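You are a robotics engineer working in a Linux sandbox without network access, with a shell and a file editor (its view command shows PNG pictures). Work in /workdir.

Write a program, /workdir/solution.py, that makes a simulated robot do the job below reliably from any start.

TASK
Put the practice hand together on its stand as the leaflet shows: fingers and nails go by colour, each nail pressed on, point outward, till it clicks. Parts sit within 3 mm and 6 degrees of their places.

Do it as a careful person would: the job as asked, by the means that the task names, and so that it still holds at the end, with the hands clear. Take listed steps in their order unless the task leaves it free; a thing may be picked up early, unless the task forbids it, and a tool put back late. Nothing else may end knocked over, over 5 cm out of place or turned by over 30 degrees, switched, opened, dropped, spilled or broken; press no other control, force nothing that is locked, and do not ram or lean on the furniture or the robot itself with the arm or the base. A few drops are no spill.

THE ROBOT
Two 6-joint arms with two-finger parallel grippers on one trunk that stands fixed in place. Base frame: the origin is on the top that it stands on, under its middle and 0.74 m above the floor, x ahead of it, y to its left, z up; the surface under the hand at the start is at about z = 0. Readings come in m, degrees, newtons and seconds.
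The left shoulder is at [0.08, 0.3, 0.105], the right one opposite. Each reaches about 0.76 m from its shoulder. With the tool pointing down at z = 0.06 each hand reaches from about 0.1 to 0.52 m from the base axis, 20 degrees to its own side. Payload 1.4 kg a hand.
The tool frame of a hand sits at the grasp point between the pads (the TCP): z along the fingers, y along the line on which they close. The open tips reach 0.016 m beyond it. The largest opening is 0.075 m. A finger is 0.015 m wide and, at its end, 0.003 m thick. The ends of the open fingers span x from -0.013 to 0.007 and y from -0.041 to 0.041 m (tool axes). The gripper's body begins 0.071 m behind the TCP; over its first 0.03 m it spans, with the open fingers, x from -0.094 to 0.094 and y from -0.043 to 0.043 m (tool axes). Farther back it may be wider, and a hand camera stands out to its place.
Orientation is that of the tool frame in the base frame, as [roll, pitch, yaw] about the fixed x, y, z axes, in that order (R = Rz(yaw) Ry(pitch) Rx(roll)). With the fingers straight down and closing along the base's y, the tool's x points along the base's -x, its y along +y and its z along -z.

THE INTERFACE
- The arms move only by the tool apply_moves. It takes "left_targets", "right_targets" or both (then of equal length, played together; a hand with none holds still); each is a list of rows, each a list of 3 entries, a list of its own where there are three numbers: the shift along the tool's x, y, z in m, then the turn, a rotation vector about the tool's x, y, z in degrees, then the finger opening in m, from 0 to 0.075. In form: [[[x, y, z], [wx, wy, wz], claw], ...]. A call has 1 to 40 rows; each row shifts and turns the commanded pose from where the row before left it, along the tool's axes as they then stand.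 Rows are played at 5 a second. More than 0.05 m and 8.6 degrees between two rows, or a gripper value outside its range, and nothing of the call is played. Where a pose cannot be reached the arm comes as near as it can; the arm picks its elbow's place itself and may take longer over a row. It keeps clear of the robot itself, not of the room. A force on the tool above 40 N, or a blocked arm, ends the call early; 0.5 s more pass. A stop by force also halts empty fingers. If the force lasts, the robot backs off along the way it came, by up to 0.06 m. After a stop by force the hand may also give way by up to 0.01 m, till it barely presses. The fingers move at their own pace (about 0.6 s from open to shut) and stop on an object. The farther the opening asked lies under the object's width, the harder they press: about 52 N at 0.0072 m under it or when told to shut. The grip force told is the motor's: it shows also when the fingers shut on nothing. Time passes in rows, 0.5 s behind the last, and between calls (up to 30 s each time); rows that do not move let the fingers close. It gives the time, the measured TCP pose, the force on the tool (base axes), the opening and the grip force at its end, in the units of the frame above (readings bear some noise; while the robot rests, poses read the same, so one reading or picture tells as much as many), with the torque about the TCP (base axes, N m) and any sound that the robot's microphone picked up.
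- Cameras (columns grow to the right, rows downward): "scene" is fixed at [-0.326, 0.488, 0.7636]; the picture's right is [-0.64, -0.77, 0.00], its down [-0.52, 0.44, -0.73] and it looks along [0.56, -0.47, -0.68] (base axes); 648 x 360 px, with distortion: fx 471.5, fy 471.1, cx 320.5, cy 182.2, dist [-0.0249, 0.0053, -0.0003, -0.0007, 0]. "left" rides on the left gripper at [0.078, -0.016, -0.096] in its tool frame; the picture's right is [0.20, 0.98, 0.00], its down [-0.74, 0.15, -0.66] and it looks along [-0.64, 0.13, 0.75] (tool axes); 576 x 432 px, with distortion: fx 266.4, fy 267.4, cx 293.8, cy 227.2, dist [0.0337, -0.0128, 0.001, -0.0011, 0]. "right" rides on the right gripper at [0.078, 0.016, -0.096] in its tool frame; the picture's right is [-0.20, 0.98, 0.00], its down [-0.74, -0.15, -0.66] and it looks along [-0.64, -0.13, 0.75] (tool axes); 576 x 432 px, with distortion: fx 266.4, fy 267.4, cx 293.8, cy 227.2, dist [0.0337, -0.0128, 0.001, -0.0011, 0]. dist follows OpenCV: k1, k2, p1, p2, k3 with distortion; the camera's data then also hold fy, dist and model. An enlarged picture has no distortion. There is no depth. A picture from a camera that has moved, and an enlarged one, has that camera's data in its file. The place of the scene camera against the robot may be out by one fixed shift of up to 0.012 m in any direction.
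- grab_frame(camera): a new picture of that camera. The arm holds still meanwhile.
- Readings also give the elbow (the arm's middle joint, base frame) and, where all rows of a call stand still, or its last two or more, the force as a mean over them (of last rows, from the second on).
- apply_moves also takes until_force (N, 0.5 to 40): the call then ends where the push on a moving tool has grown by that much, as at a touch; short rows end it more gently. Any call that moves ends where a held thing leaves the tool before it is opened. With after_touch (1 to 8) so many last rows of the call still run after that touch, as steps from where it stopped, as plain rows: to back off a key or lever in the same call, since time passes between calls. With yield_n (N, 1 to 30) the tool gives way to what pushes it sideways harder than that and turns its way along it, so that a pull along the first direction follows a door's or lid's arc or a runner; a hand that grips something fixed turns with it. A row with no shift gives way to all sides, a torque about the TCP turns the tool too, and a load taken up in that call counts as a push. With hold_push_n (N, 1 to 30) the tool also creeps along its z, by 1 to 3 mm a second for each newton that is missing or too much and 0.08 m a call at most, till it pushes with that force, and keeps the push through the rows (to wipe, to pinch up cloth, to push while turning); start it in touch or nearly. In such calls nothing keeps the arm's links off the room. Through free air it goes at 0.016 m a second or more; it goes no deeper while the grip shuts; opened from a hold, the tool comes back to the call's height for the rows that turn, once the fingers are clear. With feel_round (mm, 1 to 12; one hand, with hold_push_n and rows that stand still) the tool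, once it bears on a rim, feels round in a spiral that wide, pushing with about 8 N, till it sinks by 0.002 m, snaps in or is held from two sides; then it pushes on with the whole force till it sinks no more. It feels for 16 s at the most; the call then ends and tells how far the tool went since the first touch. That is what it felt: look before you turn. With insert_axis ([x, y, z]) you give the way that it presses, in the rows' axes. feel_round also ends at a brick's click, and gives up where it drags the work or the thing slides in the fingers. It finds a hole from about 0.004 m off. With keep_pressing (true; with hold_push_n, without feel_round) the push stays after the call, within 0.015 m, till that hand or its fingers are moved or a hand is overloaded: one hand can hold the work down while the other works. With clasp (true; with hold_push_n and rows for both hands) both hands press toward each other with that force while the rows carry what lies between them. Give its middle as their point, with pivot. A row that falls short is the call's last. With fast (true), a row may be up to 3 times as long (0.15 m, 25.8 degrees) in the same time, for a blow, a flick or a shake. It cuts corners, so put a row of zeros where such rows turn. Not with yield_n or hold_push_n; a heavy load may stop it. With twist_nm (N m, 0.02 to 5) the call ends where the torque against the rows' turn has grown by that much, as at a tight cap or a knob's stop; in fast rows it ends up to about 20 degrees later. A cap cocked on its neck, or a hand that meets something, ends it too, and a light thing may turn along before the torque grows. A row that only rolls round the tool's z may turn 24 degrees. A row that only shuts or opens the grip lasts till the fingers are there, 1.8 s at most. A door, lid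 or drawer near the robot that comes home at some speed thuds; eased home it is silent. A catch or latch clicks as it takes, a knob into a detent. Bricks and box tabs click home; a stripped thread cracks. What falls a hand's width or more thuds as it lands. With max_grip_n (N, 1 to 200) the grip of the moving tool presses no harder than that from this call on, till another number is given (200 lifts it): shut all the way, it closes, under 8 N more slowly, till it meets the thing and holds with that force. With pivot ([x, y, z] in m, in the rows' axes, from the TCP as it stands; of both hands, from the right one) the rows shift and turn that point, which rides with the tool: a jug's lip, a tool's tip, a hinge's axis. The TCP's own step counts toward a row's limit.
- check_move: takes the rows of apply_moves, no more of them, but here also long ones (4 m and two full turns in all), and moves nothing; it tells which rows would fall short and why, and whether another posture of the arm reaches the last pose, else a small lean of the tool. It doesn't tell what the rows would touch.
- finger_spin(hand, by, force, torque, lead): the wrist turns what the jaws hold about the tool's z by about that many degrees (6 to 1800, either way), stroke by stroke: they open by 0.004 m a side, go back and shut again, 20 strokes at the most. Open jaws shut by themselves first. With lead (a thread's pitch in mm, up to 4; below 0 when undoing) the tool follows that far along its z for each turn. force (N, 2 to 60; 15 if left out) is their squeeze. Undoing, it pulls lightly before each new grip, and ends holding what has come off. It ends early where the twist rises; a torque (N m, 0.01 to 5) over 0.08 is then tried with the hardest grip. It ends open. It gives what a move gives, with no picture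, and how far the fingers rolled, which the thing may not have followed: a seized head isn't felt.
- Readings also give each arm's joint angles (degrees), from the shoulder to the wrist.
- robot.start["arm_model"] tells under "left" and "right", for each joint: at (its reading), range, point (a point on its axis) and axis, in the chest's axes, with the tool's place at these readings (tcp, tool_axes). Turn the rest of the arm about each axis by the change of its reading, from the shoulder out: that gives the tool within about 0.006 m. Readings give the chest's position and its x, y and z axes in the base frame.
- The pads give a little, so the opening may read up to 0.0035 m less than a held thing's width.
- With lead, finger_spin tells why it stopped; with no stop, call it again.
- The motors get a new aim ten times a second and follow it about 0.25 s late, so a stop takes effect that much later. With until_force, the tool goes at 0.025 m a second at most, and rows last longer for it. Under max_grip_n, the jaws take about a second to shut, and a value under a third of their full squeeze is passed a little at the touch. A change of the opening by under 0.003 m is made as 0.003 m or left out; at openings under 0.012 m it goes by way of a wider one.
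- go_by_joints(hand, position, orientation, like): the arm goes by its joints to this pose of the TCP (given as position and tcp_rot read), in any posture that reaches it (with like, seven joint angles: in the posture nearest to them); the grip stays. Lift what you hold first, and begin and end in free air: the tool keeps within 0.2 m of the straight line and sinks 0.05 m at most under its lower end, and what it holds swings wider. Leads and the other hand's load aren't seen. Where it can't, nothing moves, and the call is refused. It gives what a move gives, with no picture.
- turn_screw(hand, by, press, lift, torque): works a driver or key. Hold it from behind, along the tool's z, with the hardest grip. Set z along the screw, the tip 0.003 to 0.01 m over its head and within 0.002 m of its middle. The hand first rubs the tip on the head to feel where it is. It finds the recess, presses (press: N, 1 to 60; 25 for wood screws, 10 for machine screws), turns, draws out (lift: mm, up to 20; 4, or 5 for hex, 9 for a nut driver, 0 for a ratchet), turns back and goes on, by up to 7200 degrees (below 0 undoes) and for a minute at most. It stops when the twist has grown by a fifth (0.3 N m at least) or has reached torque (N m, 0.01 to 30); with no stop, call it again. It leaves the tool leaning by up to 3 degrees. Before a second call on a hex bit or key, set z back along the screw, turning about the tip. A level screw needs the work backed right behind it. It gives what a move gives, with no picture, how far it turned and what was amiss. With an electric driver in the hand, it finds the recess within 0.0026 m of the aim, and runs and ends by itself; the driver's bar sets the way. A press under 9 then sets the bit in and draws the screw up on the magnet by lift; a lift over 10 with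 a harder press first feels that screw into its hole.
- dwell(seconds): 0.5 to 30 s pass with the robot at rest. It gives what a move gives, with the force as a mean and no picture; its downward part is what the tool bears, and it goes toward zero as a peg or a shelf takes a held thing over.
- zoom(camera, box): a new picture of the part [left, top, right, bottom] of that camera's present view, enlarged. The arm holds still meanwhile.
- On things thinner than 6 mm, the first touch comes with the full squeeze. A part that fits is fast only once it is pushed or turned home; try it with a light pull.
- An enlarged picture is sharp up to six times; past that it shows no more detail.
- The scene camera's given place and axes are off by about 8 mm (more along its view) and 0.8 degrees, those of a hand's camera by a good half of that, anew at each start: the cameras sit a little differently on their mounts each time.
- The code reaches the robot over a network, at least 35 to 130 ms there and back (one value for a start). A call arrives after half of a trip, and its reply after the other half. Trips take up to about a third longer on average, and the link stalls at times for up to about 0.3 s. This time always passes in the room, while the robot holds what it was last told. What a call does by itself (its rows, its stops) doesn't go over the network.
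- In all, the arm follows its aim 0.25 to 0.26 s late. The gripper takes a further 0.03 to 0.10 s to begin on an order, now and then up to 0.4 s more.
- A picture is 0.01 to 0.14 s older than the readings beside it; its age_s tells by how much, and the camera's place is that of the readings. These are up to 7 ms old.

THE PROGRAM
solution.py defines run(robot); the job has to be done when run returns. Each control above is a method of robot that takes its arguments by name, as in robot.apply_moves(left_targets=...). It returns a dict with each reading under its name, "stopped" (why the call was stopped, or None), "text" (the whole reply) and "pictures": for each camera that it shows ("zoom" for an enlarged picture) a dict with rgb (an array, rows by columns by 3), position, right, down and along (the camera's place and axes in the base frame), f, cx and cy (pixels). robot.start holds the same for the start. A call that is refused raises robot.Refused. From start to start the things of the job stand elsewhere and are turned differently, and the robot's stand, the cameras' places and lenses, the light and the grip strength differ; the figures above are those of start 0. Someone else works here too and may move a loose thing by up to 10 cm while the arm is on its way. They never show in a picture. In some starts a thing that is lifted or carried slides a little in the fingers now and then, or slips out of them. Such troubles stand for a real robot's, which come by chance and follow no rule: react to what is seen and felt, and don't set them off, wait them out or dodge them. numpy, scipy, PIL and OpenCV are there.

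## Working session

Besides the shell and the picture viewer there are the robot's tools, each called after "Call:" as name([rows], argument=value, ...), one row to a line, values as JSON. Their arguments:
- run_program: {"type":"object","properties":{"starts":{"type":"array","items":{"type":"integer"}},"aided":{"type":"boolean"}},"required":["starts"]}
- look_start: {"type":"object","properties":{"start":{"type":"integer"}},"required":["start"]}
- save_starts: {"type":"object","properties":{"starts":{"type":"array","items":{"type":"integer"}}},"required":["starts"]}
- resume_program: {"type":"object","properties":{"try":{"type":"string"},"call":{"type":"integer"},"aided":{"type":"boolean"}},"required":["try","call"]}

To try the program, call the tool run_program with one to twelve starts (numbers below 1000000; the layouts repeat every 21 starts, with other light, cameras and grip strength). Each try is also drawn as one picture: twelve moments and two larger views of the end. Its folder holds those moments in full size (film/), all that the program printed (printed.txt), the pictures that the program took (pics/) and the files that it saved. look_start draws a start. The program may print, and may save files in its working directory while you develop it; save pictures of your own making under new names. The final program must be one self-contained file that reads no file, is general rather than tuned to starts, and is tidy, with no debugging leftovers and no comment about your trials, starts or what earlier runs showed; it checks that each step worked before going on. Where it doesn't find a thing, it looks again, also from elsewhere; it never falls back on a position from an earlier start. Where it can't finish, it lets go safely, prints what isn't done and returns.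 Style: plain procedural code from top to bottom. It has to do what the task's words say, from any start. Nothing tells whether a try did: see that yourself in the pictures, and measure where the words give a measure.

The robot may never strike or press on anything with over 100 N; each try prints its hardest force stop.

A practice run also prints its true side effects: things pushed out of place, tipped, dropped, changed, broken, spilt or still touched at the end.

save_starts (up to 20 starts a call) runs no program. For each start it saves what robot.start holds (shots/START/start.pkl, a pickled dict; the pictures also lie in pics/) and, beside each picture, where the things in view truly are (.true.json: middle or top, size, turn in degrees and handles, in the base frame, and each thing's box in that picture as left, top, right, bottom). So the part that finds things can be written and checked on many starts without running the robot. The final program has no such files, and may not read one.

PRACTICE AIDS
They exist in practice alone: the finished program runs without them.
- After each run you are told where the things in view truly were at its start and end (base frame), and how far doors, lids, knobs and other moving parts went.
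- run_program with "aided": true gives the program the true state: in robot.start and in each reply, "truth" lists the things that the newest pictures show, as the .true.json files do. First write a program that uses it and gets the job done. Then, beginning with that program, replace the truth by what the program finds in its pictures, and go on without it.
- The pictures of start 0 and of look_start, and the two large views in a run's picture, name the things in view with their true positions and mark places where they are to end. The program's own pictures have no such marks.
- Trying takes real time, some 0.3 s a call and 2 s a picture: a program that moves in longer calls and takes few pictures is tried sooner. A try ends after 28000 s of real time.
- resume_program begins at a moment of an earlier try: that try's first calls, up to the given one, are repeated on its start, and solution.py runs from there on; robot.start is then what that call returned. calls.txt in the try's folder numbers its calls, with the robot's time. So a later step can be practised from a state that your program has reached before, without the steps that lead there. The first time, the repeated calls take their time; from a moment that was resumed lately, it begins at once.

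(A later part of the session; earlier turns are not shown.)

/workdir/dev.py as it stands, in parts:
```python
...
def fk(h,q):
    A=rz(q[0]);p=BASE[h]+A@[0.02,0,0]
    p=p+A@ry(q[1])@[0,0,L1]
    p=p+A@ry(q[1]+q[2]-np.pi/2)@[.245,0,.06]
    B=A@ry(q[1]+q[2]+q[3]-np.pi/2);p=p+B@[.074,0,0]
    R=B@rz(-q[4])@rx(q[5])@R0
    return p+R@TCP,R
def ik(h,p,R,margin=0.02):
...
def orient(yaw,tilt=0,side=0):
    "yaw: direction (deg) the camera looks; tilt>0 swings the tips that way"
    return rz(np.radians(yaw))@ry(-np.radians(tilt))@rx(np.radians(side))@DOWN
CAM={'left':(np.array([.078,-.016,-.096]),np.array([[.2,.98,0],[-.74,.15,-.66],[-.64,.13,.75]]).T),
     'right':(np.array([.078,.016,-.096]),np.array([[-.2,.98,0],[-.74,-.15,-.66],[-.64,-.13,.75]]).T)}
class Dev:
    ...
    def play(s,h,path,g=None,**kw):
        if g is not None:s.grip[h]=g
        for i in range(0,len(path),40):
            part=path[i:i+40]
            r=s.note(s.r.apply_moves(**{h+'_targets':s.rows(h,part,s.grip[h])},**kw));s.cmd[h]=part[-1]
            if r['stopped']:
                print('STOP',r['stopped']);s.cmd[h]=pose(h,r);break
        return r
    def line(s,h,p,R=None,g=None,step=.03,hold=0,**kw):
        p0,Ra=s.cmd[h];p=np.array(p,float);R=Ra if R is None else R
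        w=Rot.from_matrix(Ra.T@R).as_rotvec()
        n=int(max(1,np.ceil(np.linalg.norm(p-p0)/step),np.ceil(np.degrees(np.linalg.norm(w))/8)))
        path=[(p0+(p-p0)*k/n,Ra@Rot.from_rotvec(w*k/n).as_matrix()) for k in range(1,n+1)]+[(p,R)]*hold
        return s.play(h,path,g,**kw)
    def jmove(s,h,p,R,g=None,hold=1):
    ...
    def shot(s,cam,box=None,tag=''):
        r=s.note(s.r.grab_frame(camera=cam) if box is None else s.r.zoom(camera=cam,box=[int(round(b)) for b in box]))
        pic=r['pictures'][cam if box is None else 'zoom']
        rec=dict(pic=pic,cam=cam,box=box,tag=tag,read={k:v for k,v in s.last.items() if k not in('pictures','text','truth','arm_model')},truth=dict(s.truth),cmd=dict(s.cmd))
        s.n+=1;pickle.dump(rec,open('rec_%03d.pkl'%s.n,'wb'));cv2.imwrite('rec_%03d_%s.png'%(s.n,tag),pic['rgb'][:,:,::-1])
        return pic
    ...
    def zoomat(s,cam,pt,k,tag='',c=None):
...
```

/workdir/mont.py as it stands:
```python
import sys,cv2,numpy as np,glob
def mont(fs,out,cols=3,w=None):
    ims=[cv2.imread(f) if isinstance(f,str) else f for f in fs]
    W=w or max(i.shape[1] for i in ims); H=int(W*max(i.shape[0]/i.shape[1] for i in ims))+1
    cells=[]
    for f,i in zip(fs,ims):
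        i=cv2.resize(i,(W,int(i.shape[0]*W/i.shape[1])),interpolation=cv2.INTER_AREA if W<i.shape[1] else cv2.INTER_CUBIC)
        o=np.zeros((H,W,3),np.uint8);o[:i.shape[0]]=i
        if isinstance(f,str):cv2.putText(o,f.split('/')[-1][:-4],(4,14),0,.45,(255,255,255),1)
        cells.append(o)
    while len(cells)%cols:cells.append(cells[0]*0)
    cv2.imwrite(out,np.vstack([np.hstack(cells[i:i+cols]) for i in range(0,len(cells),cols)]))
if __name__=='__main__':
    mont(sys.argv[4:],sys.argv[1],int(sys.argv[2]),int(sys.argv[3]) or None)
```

View /workdir/v/a.png

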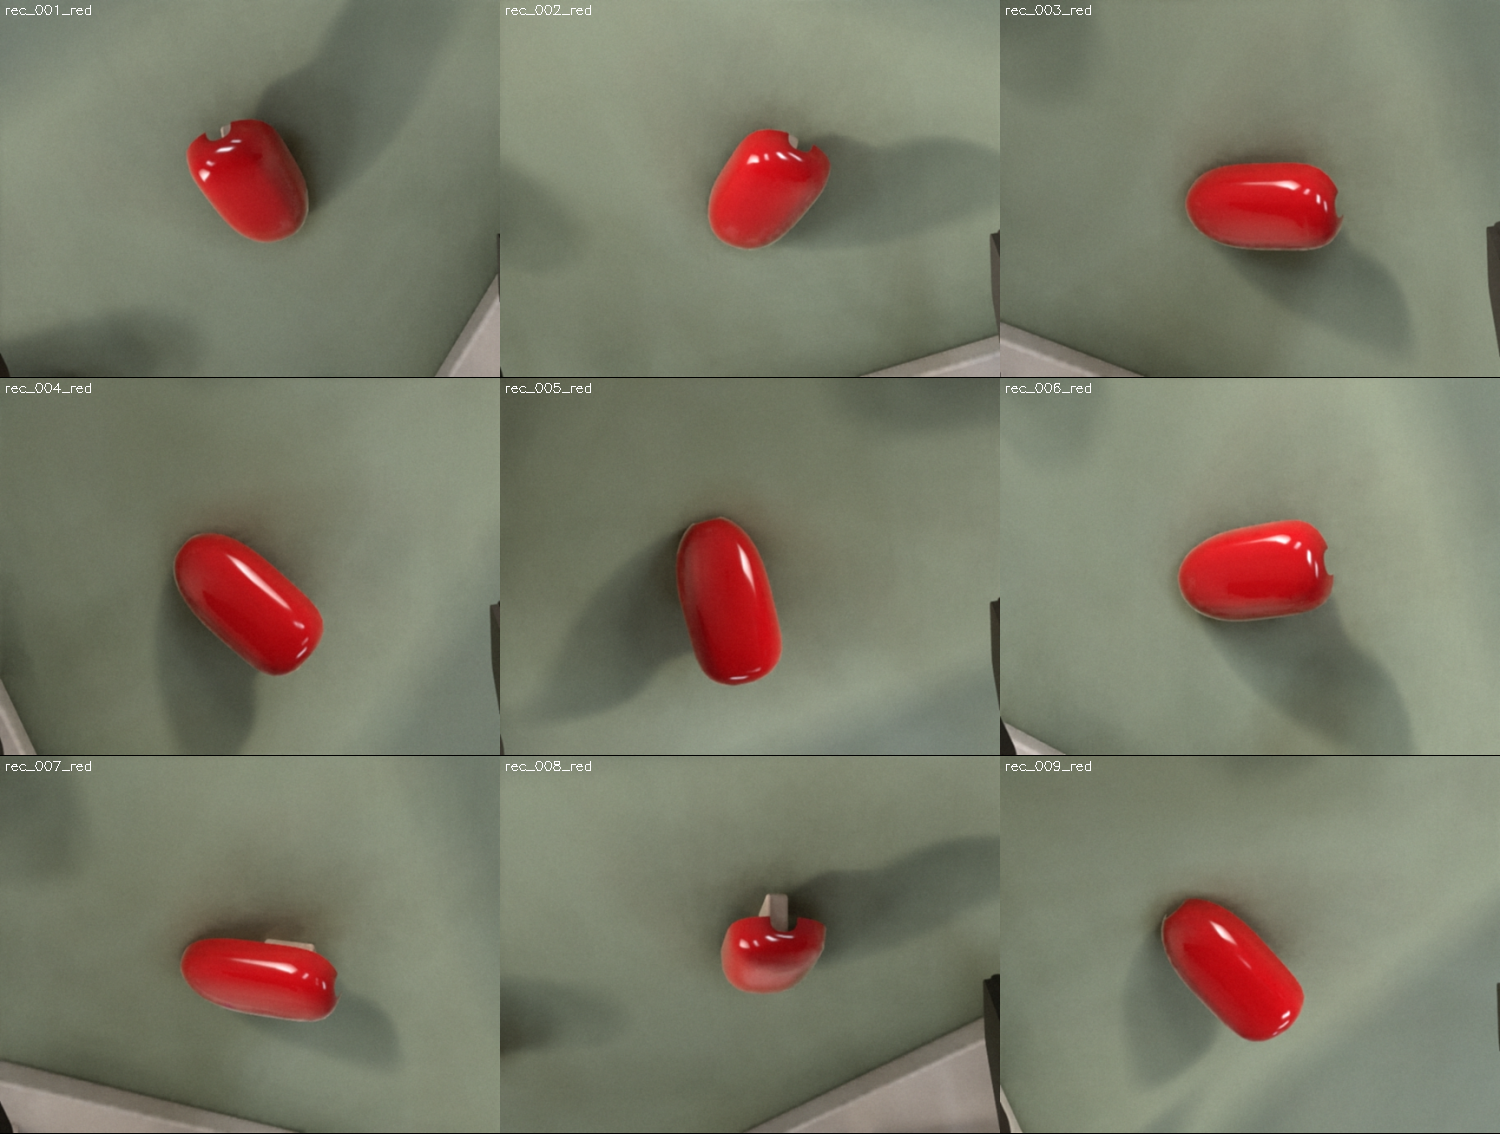

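View /workdir/v/b.png

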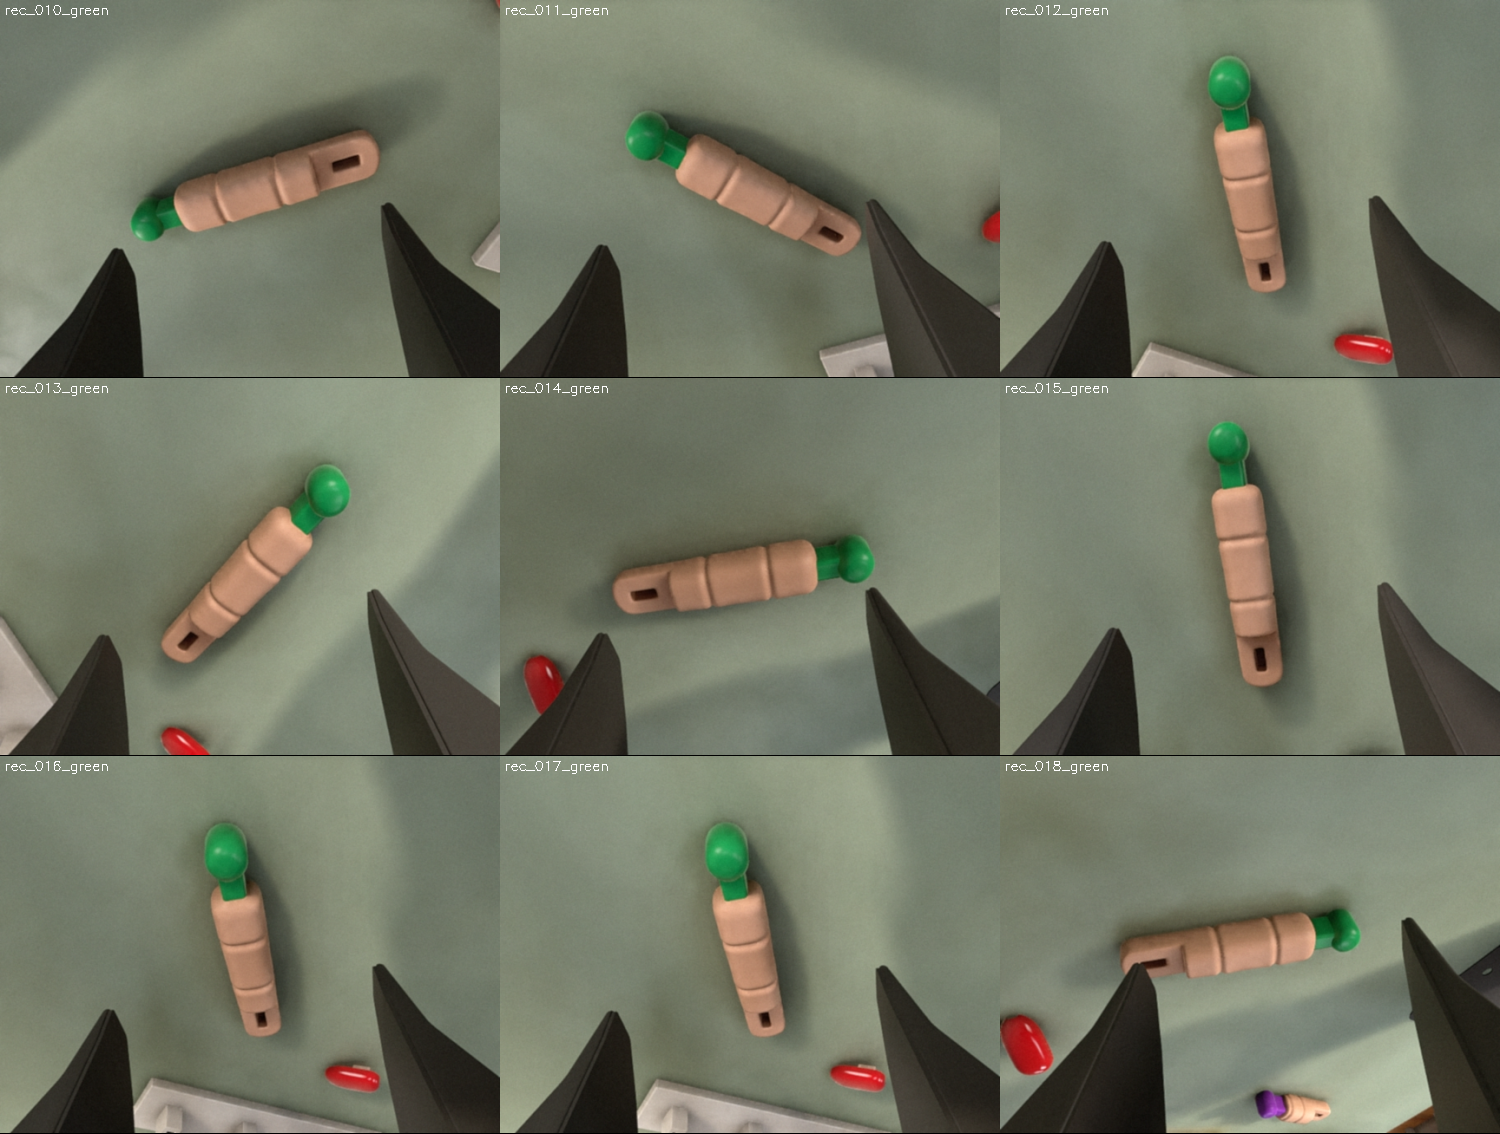

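View /workdir/v/c.png

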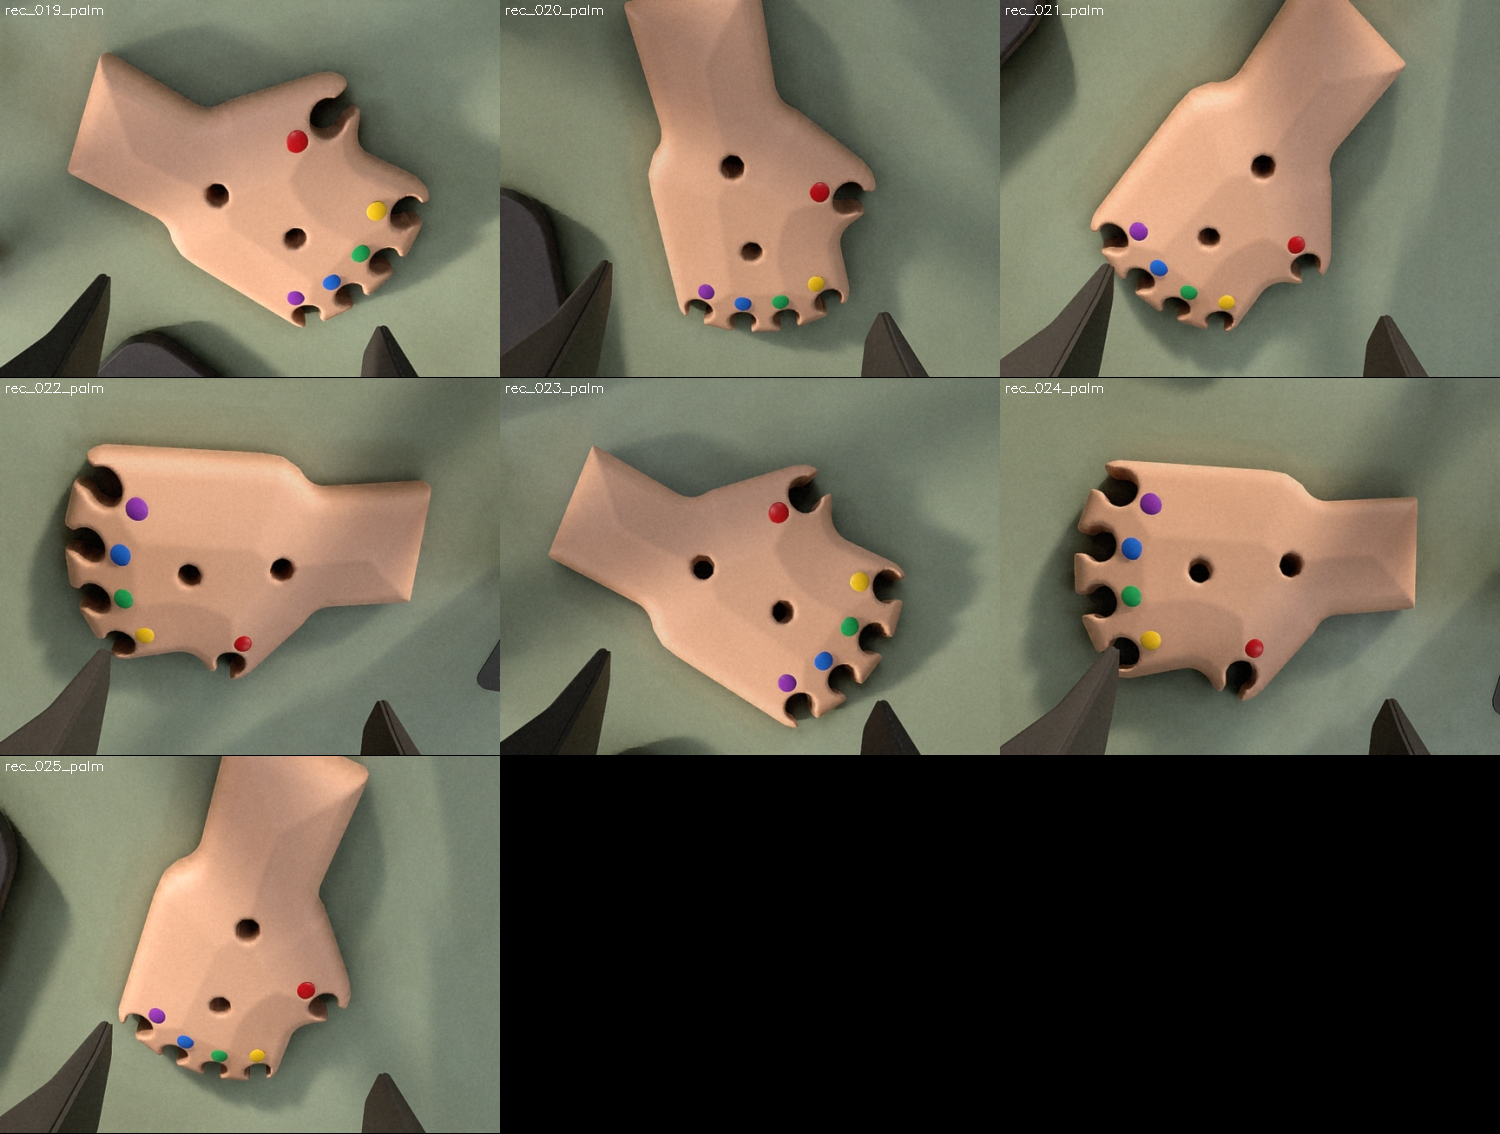

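```bash
cd /workdir; cat > solution.py <<'E'
import sys; sys.path.insert(0,'/workdir')
from dev import *
def run(robot):
    d=Dev(robot)
    # gripper views: left camera looks at right gripper
    d.jmove('right',[.3,-.3,.2],orient(0)); d.jmove('left',[.3,.3,.2],orient(0))
    d.jmove('left',[.30,.14,.27],orient(-80,45))
    for yaw,g in ((0,.075),(0,.016),(90,.075),(90,.016),(-50,.016)):
        d.jmove('right',[.36,-.12,.22],orient(yaw),g,hold=4)
        d.shot('left',None,'grip')
        d.zoomat('left',[.36,-.12,.25],2.2,'grip')
        d.zoomat('scene',[.36,-.12,.3],3,'grips')
    d.jmove('left',[.3,.3,.2],orient(0))
    d.jmove('right',[.3,-.2,.2],orient(0),.075)
    for g in (.075,.04,.016,0):
        d.line('right',d.cmd['right'][0],None,g,hold=4)
        d.shot('right',None,'own')
        d.zoomat('right',d.cmd['right'][0],2,'own')
E
```

```text
(no output)
```

Call:
run_program(starts=[0], aided=true)

```text
start 0: the program ran to its end; ended at 11 s after 28 calls; force stops 0; side effects: none; picture: runs/007_start0/film.png
truly, at the start (base frame, m): hand stand middle [0.361, 0.152, 0.015], turned -92.0 degrees; practice palm middle [0.232, 0.361, 0.011], turned -76.0 degrees; red ball thumb middle [0.146, 0.213, 0.008], turned 160.0 degrees; yellow ball finger middle [0.155, -0.029, 0.008], turned -75.0 degrees; green ball finger middle [0.227, -0.212, 0.008], turned -52.0 degrees; blue ball finger middle [0.256, 0.008, 0.008], turned 85.0 degrees; purple ball finger middle [0.096, -0.099, 0.008], turned 86.0 degrees; red almond nail middle [0.276, -0.124, 0.006], turned -138.0 degrees; yellow almond nail middle [0.446, -0.213, 0.006], turned 86.0 degrees; green almond nail middle [0.448, -0.027, 0.006], turned -69.0 degrees; blue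 almond nail middle [0.491, -0.132, 0.006], turned -138.0 degrees; purple almond nail middle [0.398, -0.103, 0.006], turned 114.0 degrees; tip holder middle [0.347, -0.105, 0.01], turned 90.0 degrees; leaflet middle [0.628, 0.22, 0.133], turned -86.0 degrees; tall glass middle [0.69, -0.399, 0.075], turned -90.0 degrees; art brush middle [0.705, -0.385, 0.125], turned 5.0 degrees
truly, at the end (base frame, m): hand stand middle [0.361, 0.152, 0.015], turned -92.0 degrees; practice palm middle [0.232, 0.361, 0.011], turned -76.0 degrees; red ball thumb middle [0.146, 0.213, 0.008], turned 160.0 degrees; yellow ball finger middle [0.155, -0.029, 0.008], turned -75.0 degrees; green ball finger middle [0.227, -0.212, 0.008], turned -52.0 degrees; blue ball finger middle [0.256, 0.008, 0.008], turned 85.0 degrees; purple ball finger middle [0.096, -0.099, 0.008], turned 86.0 degrees; red almond nail middle [0.276, -0.124, 0.006], turned -138.0 degrees; yellow almond nail middle [0.446, -0.213, 0.006], turned 86.0 degrees; green almond nail middle [0.448, -0.027, 0.006], turned -69.0 degrees; blue almond nail middle [0.491, -0.132, 0.006], turned -138.0 degrees; purple almond nail middle [0.398, -0.103, 0.006], turned 114.0 degrees; tip holder middle [0.347, -0.105, 0.01], turned 90.0 degrees; tall glass middle [0.69, -0.399, 0.075], turned -90.0 degrees; art brush middle [0.705, -0.385, 0.125], turned 5.0 degrees; art brush middle [0.697, -0.418, 0.126], turned -72.0 degrees
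no ik [0.3, -0.3, 0.2]
no ik [0.3, 0.3, 0.2]
no ik [0.36, -0.12, 0.22]
no ik [0.36, -0.12, 0.22]
no ik [0.36, -0.12, 0.22]
no ik [0.36, -0.12, 0.22]
no ik [0.36, -0.12, 0.22]
no ik [0.3, 0.3, 0.2]
no ik [0.3, -0.2, 0.2]
```

```bash
cd /workdir; cat > solution.py <<'E'
import sys; sys.path.insert(0,'/workdir')
from dev import *
def run(robot):
    d=Dev(robot)
    d.jmove('left',[.30,.14,.20],orient(-80,45))
    for yaw,g in ((0,.075),(0,.016),(90,.075),(90,.016),(-50,.016)):
        d.jmove('right',[.33,-.12,.10],orient(yaw),g,hold=4)
        d.shot('left',None,'grip')
        d.zoomat('left',[.33,-.12,.14],2.2,'grip')
    d.jmove('left',[.3,.3,.12],orient(0))
    for yaw,g in ((0,.075),(50,.016),(130,.075)):
        d.jmove('right',[.36,-.1,.08],orient(yaw),g,hold=4)
        d.zoomat('scene',[.36,-.1,.16],2.5,'grips')
E
```

```text
(no output)
```

Call:
run_program(starts=[0])

```text
start 0: the program ran to its end; ended at 31 s after 23 calls; force stops 0; side effects: none; picture: runs/008_start0/film.png
truly, at the start (base frame, m): hand stand middle [0.361, 0.152, 0.015], turned -92.0 degrees; practice palm middle [0.232, 0.361, 0.011], turned -76.0 degrees; red ball thumb middle [0.146, 0.213, 0.008], turned 160.0 degrees; yellow ball finger middle [0.155, -0.029, 0.008], turned -75.0 degrees; green ball finger middle [0.227, -0.212, 0.008], turned -52.0 degrees; blue ball finger middle [0.256, 0.008, 0.008], turned 85.0 degrees; purple ball finger middle [0.096, -0.099, 0.008], turned 86.0 degrees; red almond nail middle [0.276, -0.124, 0.006], turned -138.0 degrees; yellow almond nail middle [0.446, -0.213, 0.006], turned 86.0 degrees; green almond nail middle [0.448, -0.027, 0.006], turned -69.0 degrees; blue almond nail middle [0.491, -0.132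, 0.006], turned -138.0 degrees; purple almond nail middle [0.398, -0.103, 0.006], turned 114.0 degrees; tip holder middle [0.347, -0.105, 0.01], turned 90.0 degrees; leaflet middle [0.628, 0.22, 0.133], turned -86.0 degrees; tall glass middle [0.69, -0.399, 0.075], turned -90.0 degrees; art brush middle [0.705, -0.385, 0.125], turned 5.0 degrees
truly, at the end (base frame, m): hand stand middle [0.361, 0.152, 0.015], turned -92.0 degrees; practice palm middle [0.232, 0.361, 0.011], turned -76.0 degrees; red ball thumb middle [0.146, 0.213, 0.008], turned 160.0 degrees; yellow ball finger middle [0.155, -0.029, 0.008], turned -75.0 degrees; green ball finger middle [0.227, -0.212, 0.008], turned -52.0 degrees; blue ball finger middle [0.256, 0.008, 0.008], turned 85.0 degrees; purple ball finger middle [0.096, -0.099, 0.008], turned 86.0 degrees; red almond nail middle [0.276, -0.124, 0.006], turned -138.0 degrees; yellow almond nail middle [0.446, -0.213, 0.006], turned 86.0 degrees; green almond nail middle [0.448, -0.027, 0.006], turned -69.0 degrees; blue almond nail middle [0.491, -0.132, 0.006], turned -138.0 degrees; purple almond nail middle [0.398, -0.103, 0.006], turned 114.0 degrees; tip holder middle [0.347, -0.105, 0.01], turned 90.0 degrees; leaflet middle [0.628, 0.22, 0.133], turned -86.0 degrees; tall glass middle [0.69, -0.399, 0.075], turned -90.0 degrees; art brush middle [0.705, -0.385, 0.125], turned 5.0 degrees
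```

```bash
cd /workdir; ls runs/008_start0/*.png; python3 mont.py v/a.png 3 520 runs/008_start0/rec_00[24689]*.png runs/008_start0/rec_01*.png runs/008_start0/rec_001*.png
```

```text
runs/008_start0/film.png
runs/008_start0/rec_001_grip.png
runs/008_start0/rec_002_grip.png
runs/008_start0/rec_003_grip.png
runs/008_start0/rec_004_grip.png
runs/008_start0/rec_005_grip.png
runs/008_start0/rec_006_grip.png
runs/008_start0/rec_007_grip.png
runs/008_start0/rec_008_grip.png
runs/008_start0/rec_009_grip.png
runs/008_start0/rec_010_grip.png
runs/008_start0/rec_011_grips.png
runs/008_start0/rec_012_grips.png
runs/008_start0/rec_013_grips.png
```

View /workdir/v/a.png

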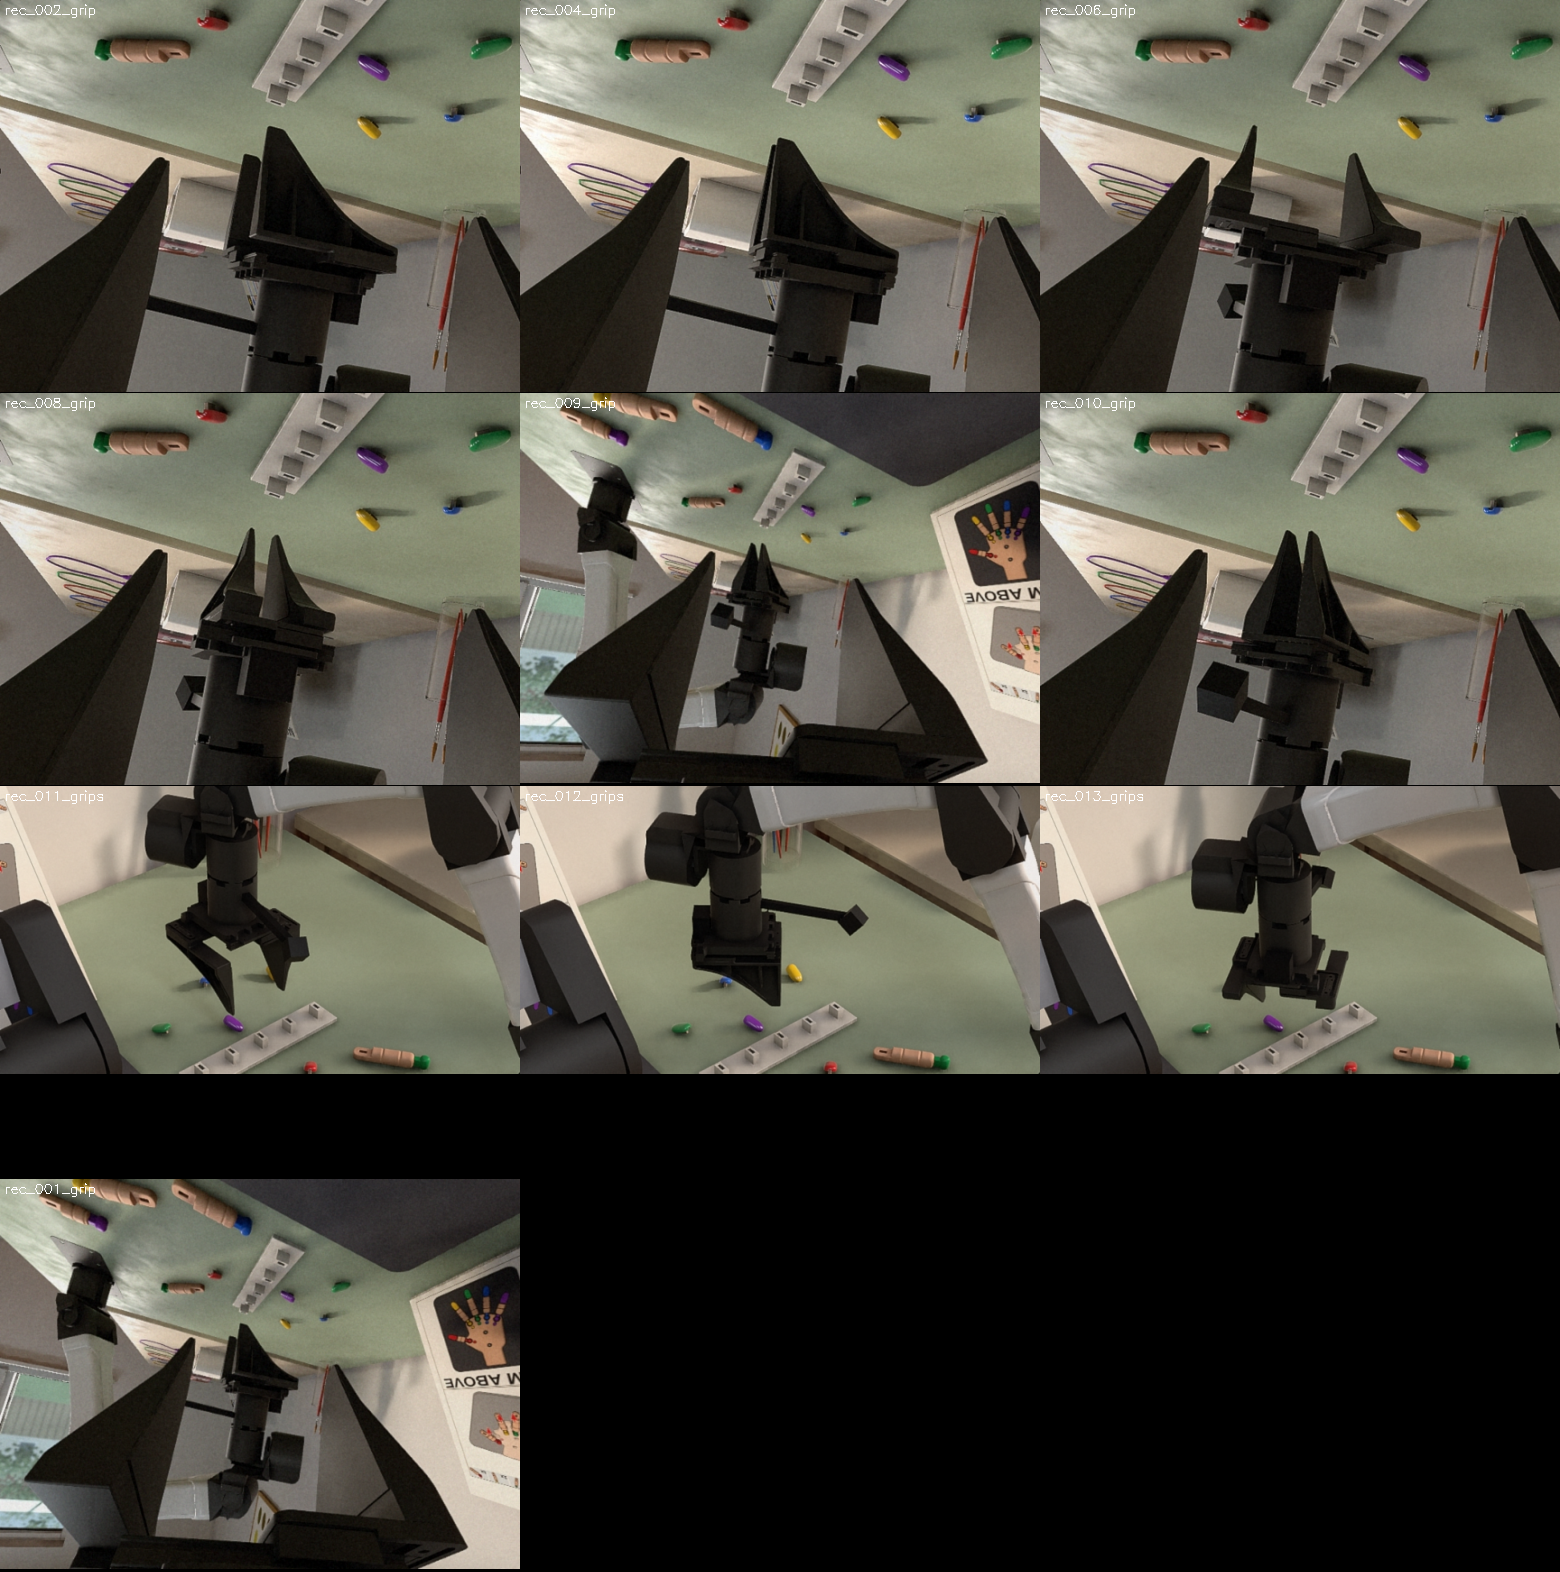

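```bash
cd /workdir; cat > solution.py <<'E'
import sys; sys.path.insert(0,'/workdir')
from dev import *
def run(robot):
    d=Dev(robot)
    rng=np.random.default_rng(1)
    P=np.array(d.truth['practice palm']['centre'])
    h='left'
    n=0
    while n<44:
        yaw=rng.uniform(-130,110);tilt=rng.uniform(-25,35);side=rng.uniform(-20,20);dist=rng.uniform(.17,.3)
        R=orient(yaw,tilt,side);Rc=R@CAM[h][1];up=np.radians(rng.uniform(17,26))
        C=P-dist*Rc@[rng.uniform(-.3,.3),-np.sin(up),np.cos(up)];p=C-R@CAM[h][0]
        q=ik(h,p,R,.08)
        if q is None or p[2]<.06 or q[2]>np.radians(128) or p[0]>.42 or C[2]<.11:continue
        n+=1
        d.jmove(h,p,R,.075,hold=2)
        d.shot(h,None,'wide');d.zoomat(h,P,dist*9,'palm')
        if n%11==0:
            for k in range(3):
                dq=rng.choice([-1,1],6)*np.radians(3)
                d.play(h,[fk(h,q+dq*t) for t in (.5,1,1,1,.5,0,0,0)])
                d.zoomat(h,P,dist*9,'palmrep')
E
```

```text
(no output)
```

Call:
run_program(starts=[20,41], aided=true)

```text
start 20: the program ran to its end; ended at 169 s after 156 calls; force stops 0; side effects: none; picture: runs/009_start20/film.png
truly, at the start (base frame, m): hand stand middle [0.323, -0.007, 0.015], turned 90.0 degrees; practice palm middle [0.327, 0.226, 0.011], turned 9.0 degrees; red ball thumb middle [0.429, -0.23, 0.008], turned 6.0 degrees; yellow ball finger middle [0.132, -0.167, 0.008], turned 166.0 degrees; green ball finger middle [0.207, -0.424, 0.008], turned -59.0 degrees; blue ball finger middle [0.126, -0.044, 0.008], turned 177.0 degrees; purple ball finger middle [0.224, -0.272, 0.008], turned 109.0 degrees; red almond nail middle [0.281, -0.179, 0.006], turned 110.0 degrees; yellow almond nail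 middle [0.209, -0.341, 0.006], turned 135.0 degrees; green almond nail middle [0.348, -0.144, 0.006], turned -30.0 degrees; blue almond nail middle [0.24, -0.191, 0.006], turned -75.0 degrees; purple almond nail middle [0.287, -0.246, 0.006], turned 22.0 degrees; tip holder middle [0.35, -0.272, 0.01], turned 90.0 degrees; leaflet middle [0.6, -0.039, 0.133], turned -91.0 degrees; tall glass middle [0.69, -0.549, 0.075], turned -90.0 degrees; art brush middle [0.697, -0.568, 0.126], turned -72.0 degrees
truly, at the end (base frame, m): hand stand middle [0.323, -0.007, 0.015], turned 90.0 degrees; practice palm middle [0.327, 0.226, 0.011], turned 9.0 degrees; red ball thumb middle [0.429, -0.23, 0.008], turned 6.0 degrees; yellow ball finger middle [0.132, -0.167, 0.008], turned 166.0 degrees; green ball finger middle [0.207, -0.424, 0.008], turned -59.0 degrees; blue ball finger middle [0.126, -0.044, 0.008], turned 177.0 degrees; purple ball finger middle [0.224, -0.272, 0.008], turned 109.0 degrees; red almond nail middle [0.281, -0.179, 0.006], turned 110.0 degrees; yellow almond nail middle [0.209, -0.341, 0.006], turned 135.0 degrees; green almond nail middle [0.348, -0.144, 0.006], turned -30.0 degrees; blue almond nail middle [0.24, -0.191, 0.006], turned -75.0 degrees; purple almond nail middle [0.287, -0.246, 0.006], turned 22.0 degrees; tip holder middle [0.35, -0.272, 0.01], turned 90.0 degrees; leaflet middle [0.6, -0.039, 0.133], turned -91.0 degrees; tall glass middle [0.69, -0.549, 0.075], turned -90.0 degrees; art brush middle [0.697, -0.568, 0.126], turned -72.0 degrees

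start 41: the program ran to its end; ended at 166 s after 156 calls; force stops 0; side effects: none; picture: runs/009_start41/film.png
truly, at the start (base frame, m): hand stand middle [0.323, -0.007, 0.015], turned 90.0 degrees; practice palm middle [0.327, 0.226, 0.011], turned 9.0 degrees; red ball thumb middle [0.429, -0.23, 0.008], turned 6.0 degrees; yellow ball finger middle [0.132, -0.167, 0.008], turned 166.0 degrees; green ball finger middle [0.207, -0.424, 0.008], turned -59.0 degrees; blue ball finger middle [0.126, -0.044, 0.008], turned 177.0 degrees; purple ball finger middle [0.224, -0.272, 0.008], turned 109.0 degrees; red almond nail middle [0.281, -0.179, 0.006], turned 110.0 degrees; green almond nail middle [0.348, -0.144, 0.006], turned -30.0 degrees; blue almond nail middle [0.24, -0.191, 0.006], turned -75.0 degrees; purple almond nail middle [0.287, -0.246, 0.006], turned 22.0 degrees; tip holder middle [0.35, -0.272, 0.01], turned 90.0 degrees; leaflet middle [0.6, -0.039, 0.133], turned -91.0 degrees; art brush middle [0.705, -0.535, 0.125], turned 5.0 degrees; tall glass middle [0.69, -0.549, 0.075], turned -90.0 degrees; art brush middle [0.712, -0.545, 0.126], turned 8.0 degrees
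truly, at the end (base frame, m): hand stand middle [0.323, -0.007, 0.015], turned 90.0 degrees; practice palm middle [0.327, 0.226, 0.011], turned 9.0 degrees; red ball thumb middle [0.429, -0.23, 0.008], turned 6.0 degrees; yellow ball finger middle [0.132, -0.167, 0.008], turned 166.0 degrees; green ball finger middle [0.207, -0.424, 0.008], turned -59.0 degrees; blue ball finger middle [0.126, -0.044, 0.008], turned 177.0 degrees; purple ball finger middle [0.224, -0.272, 0.008], turned 109.0 degrees; red almond nail middle [0.281, -0.179, 0.006], turned 110.0 degrees; green almond nail middle [0.348, -0.144, 0.006], turned -30.0 degrees; blue almond nail middle [0.24, -0.191, 0.006], turned -75.0 degrees; purple almond nail middle [0.287, -0.246, 0.006], turned 22.0 degrees; tip holder middle [0.35, -0.272, 0.01], turned 90.0 degrees; leaflet middle [0.6, -0.039, 0.133], turned -91.0 degrees; art brush middle [0.705, -0.535, 0.125], turned 5.0 degrees; tall glass middle [0.69, -0.549, 0.075], turned -90.0 degrees; art brush middle [0.712, -0.545, 0.126], turned 8.0 degrees
```

```bash
cd /workdir; ls -la --time-style=full-iso runs/009_start*/rec_{001,100}_*.png; python3 mont.py v/a.png 4 380 runs/009_start20/rec_00[1-6]*.png runs/009_start41/rec_00[1-6]*.png
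```

```text
-rw-r--r-- 1 agent agent 321982 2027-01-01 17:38:26.979768274 +0000 runs/009_start20/rec_001_wide.png
-rw-r--r-- 1 agent agent 321608 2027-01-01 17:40:26.043773296 +0000 runs/009_start20/rec_100_palmrep.png
-rw-r--r-- 1 agent agent 282671 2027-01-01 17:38:27.027768276 +0000 runs/009_start41/rec_001_wide.png
-rw-r--r-- 1 agent agent 274105 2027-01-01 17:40:24.839773245 +0000 runs/009_start41/rec_100_palmrep.png
```

View /workdir/v/a.png

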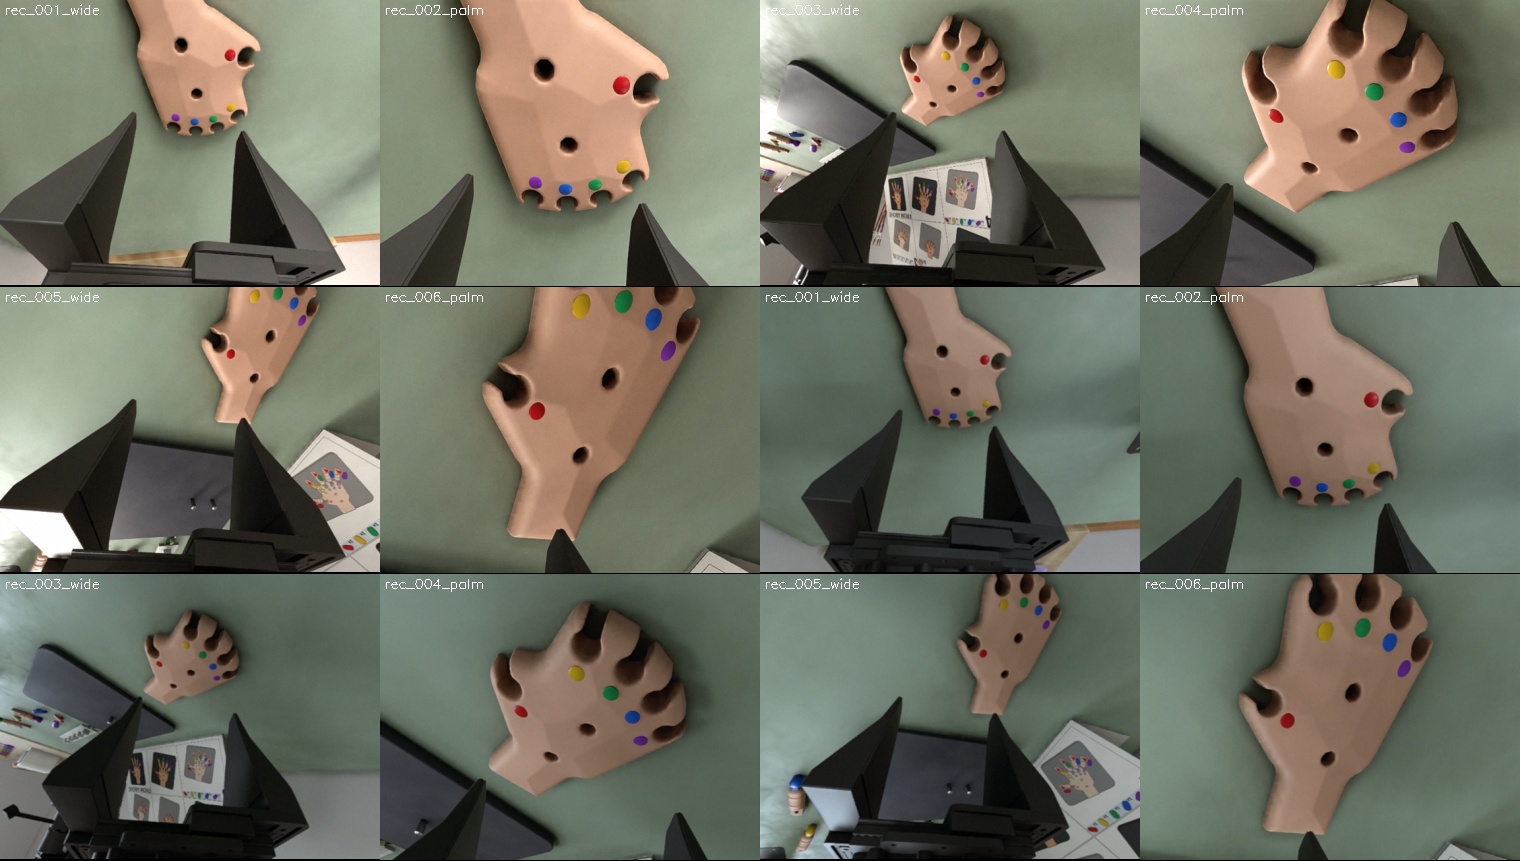

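Call:
save_starts(starts=[41,42,64,86,108,130,152,174,196,218,240,262,284,306,328,350,372,394,416,438])

```text
shots/41: start.pkl, pics/000_scene.true.json, pics/000_right.true.json, pics/000_left.true.json
shots/42: start.pkl, pics/000_scene.true.json, pics/000_right.true.json, pics/000_left.true.json
shots/64: start.pkl, pics/000_scene.true.json, pics/000_right.true.json, pics/000_left.true.json
shots/86: start.pkl, pics/000_scene.true.json, pics/000_right.true.json, pics/000_left.true.json
shots/108: start.pkl, pics/000_scene.true.json, pics/000_right.true.json, pics/000_left.true.json
shots/130: start.pkl, pics/000_scene.true.json, pics/000_right.true.json, pics/000_left.true.json
shots/152: start.pkl, pics/000_scene.true.json, pics/000_right.true.json, pics/000_left.true.json
shots/174: start.pkl, pics/000_scene.true.json, pics/000_right.true.json, pics/000_left.true.json
shots/196: start.pkl, pics/000_scene.true.json, pics/000_right.true.json, pics/000_left.true.json
shots/218: start.pkl, pics/000_scene.true.json, pics/000_right.true.json, pics/000_left.true.json
shots/240: start.pkl, pics/000_scene.true.json, pics/000_right.true.json, pics/000_left.true.json
shots/262: start.pkl, pics/000_scene.true.json, pics/000_right.true.json, pics/000_left.true.json
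shots/284: start.pkl, pics/000_scene.true.json, pics/000_right.true.json, pics/000_left.true.json
shots/306: start.pkl, pics/000_scene.true.json, pics/000_right.true.json, pics/000_left.true.json
shots/328: start.pkl, pics/000_scene.true.json, pics/000_right.true.json, pics/000_left.true.json
shots/350: start.pkl, pics/000_scene.true.json, pics/000_right.true.json, pics/000_left.true.json
shots/372: start.pkl, pics/000_scene.true.json, pics/000_right.true.json, pics/000_left.true.json
shots/394: start.pkl, pics/000_scene.true.json, pics/000_right.true.json, pics/000_left.true.json
shots/416: start.pkl, pics/000_scene.true.json, pics/000_right.true.json, pics/000_left.true.json
shots/438: start.pkl, pics/000_scene.true.json, pics/000_right.true.json, pics/000_left.true.json
```

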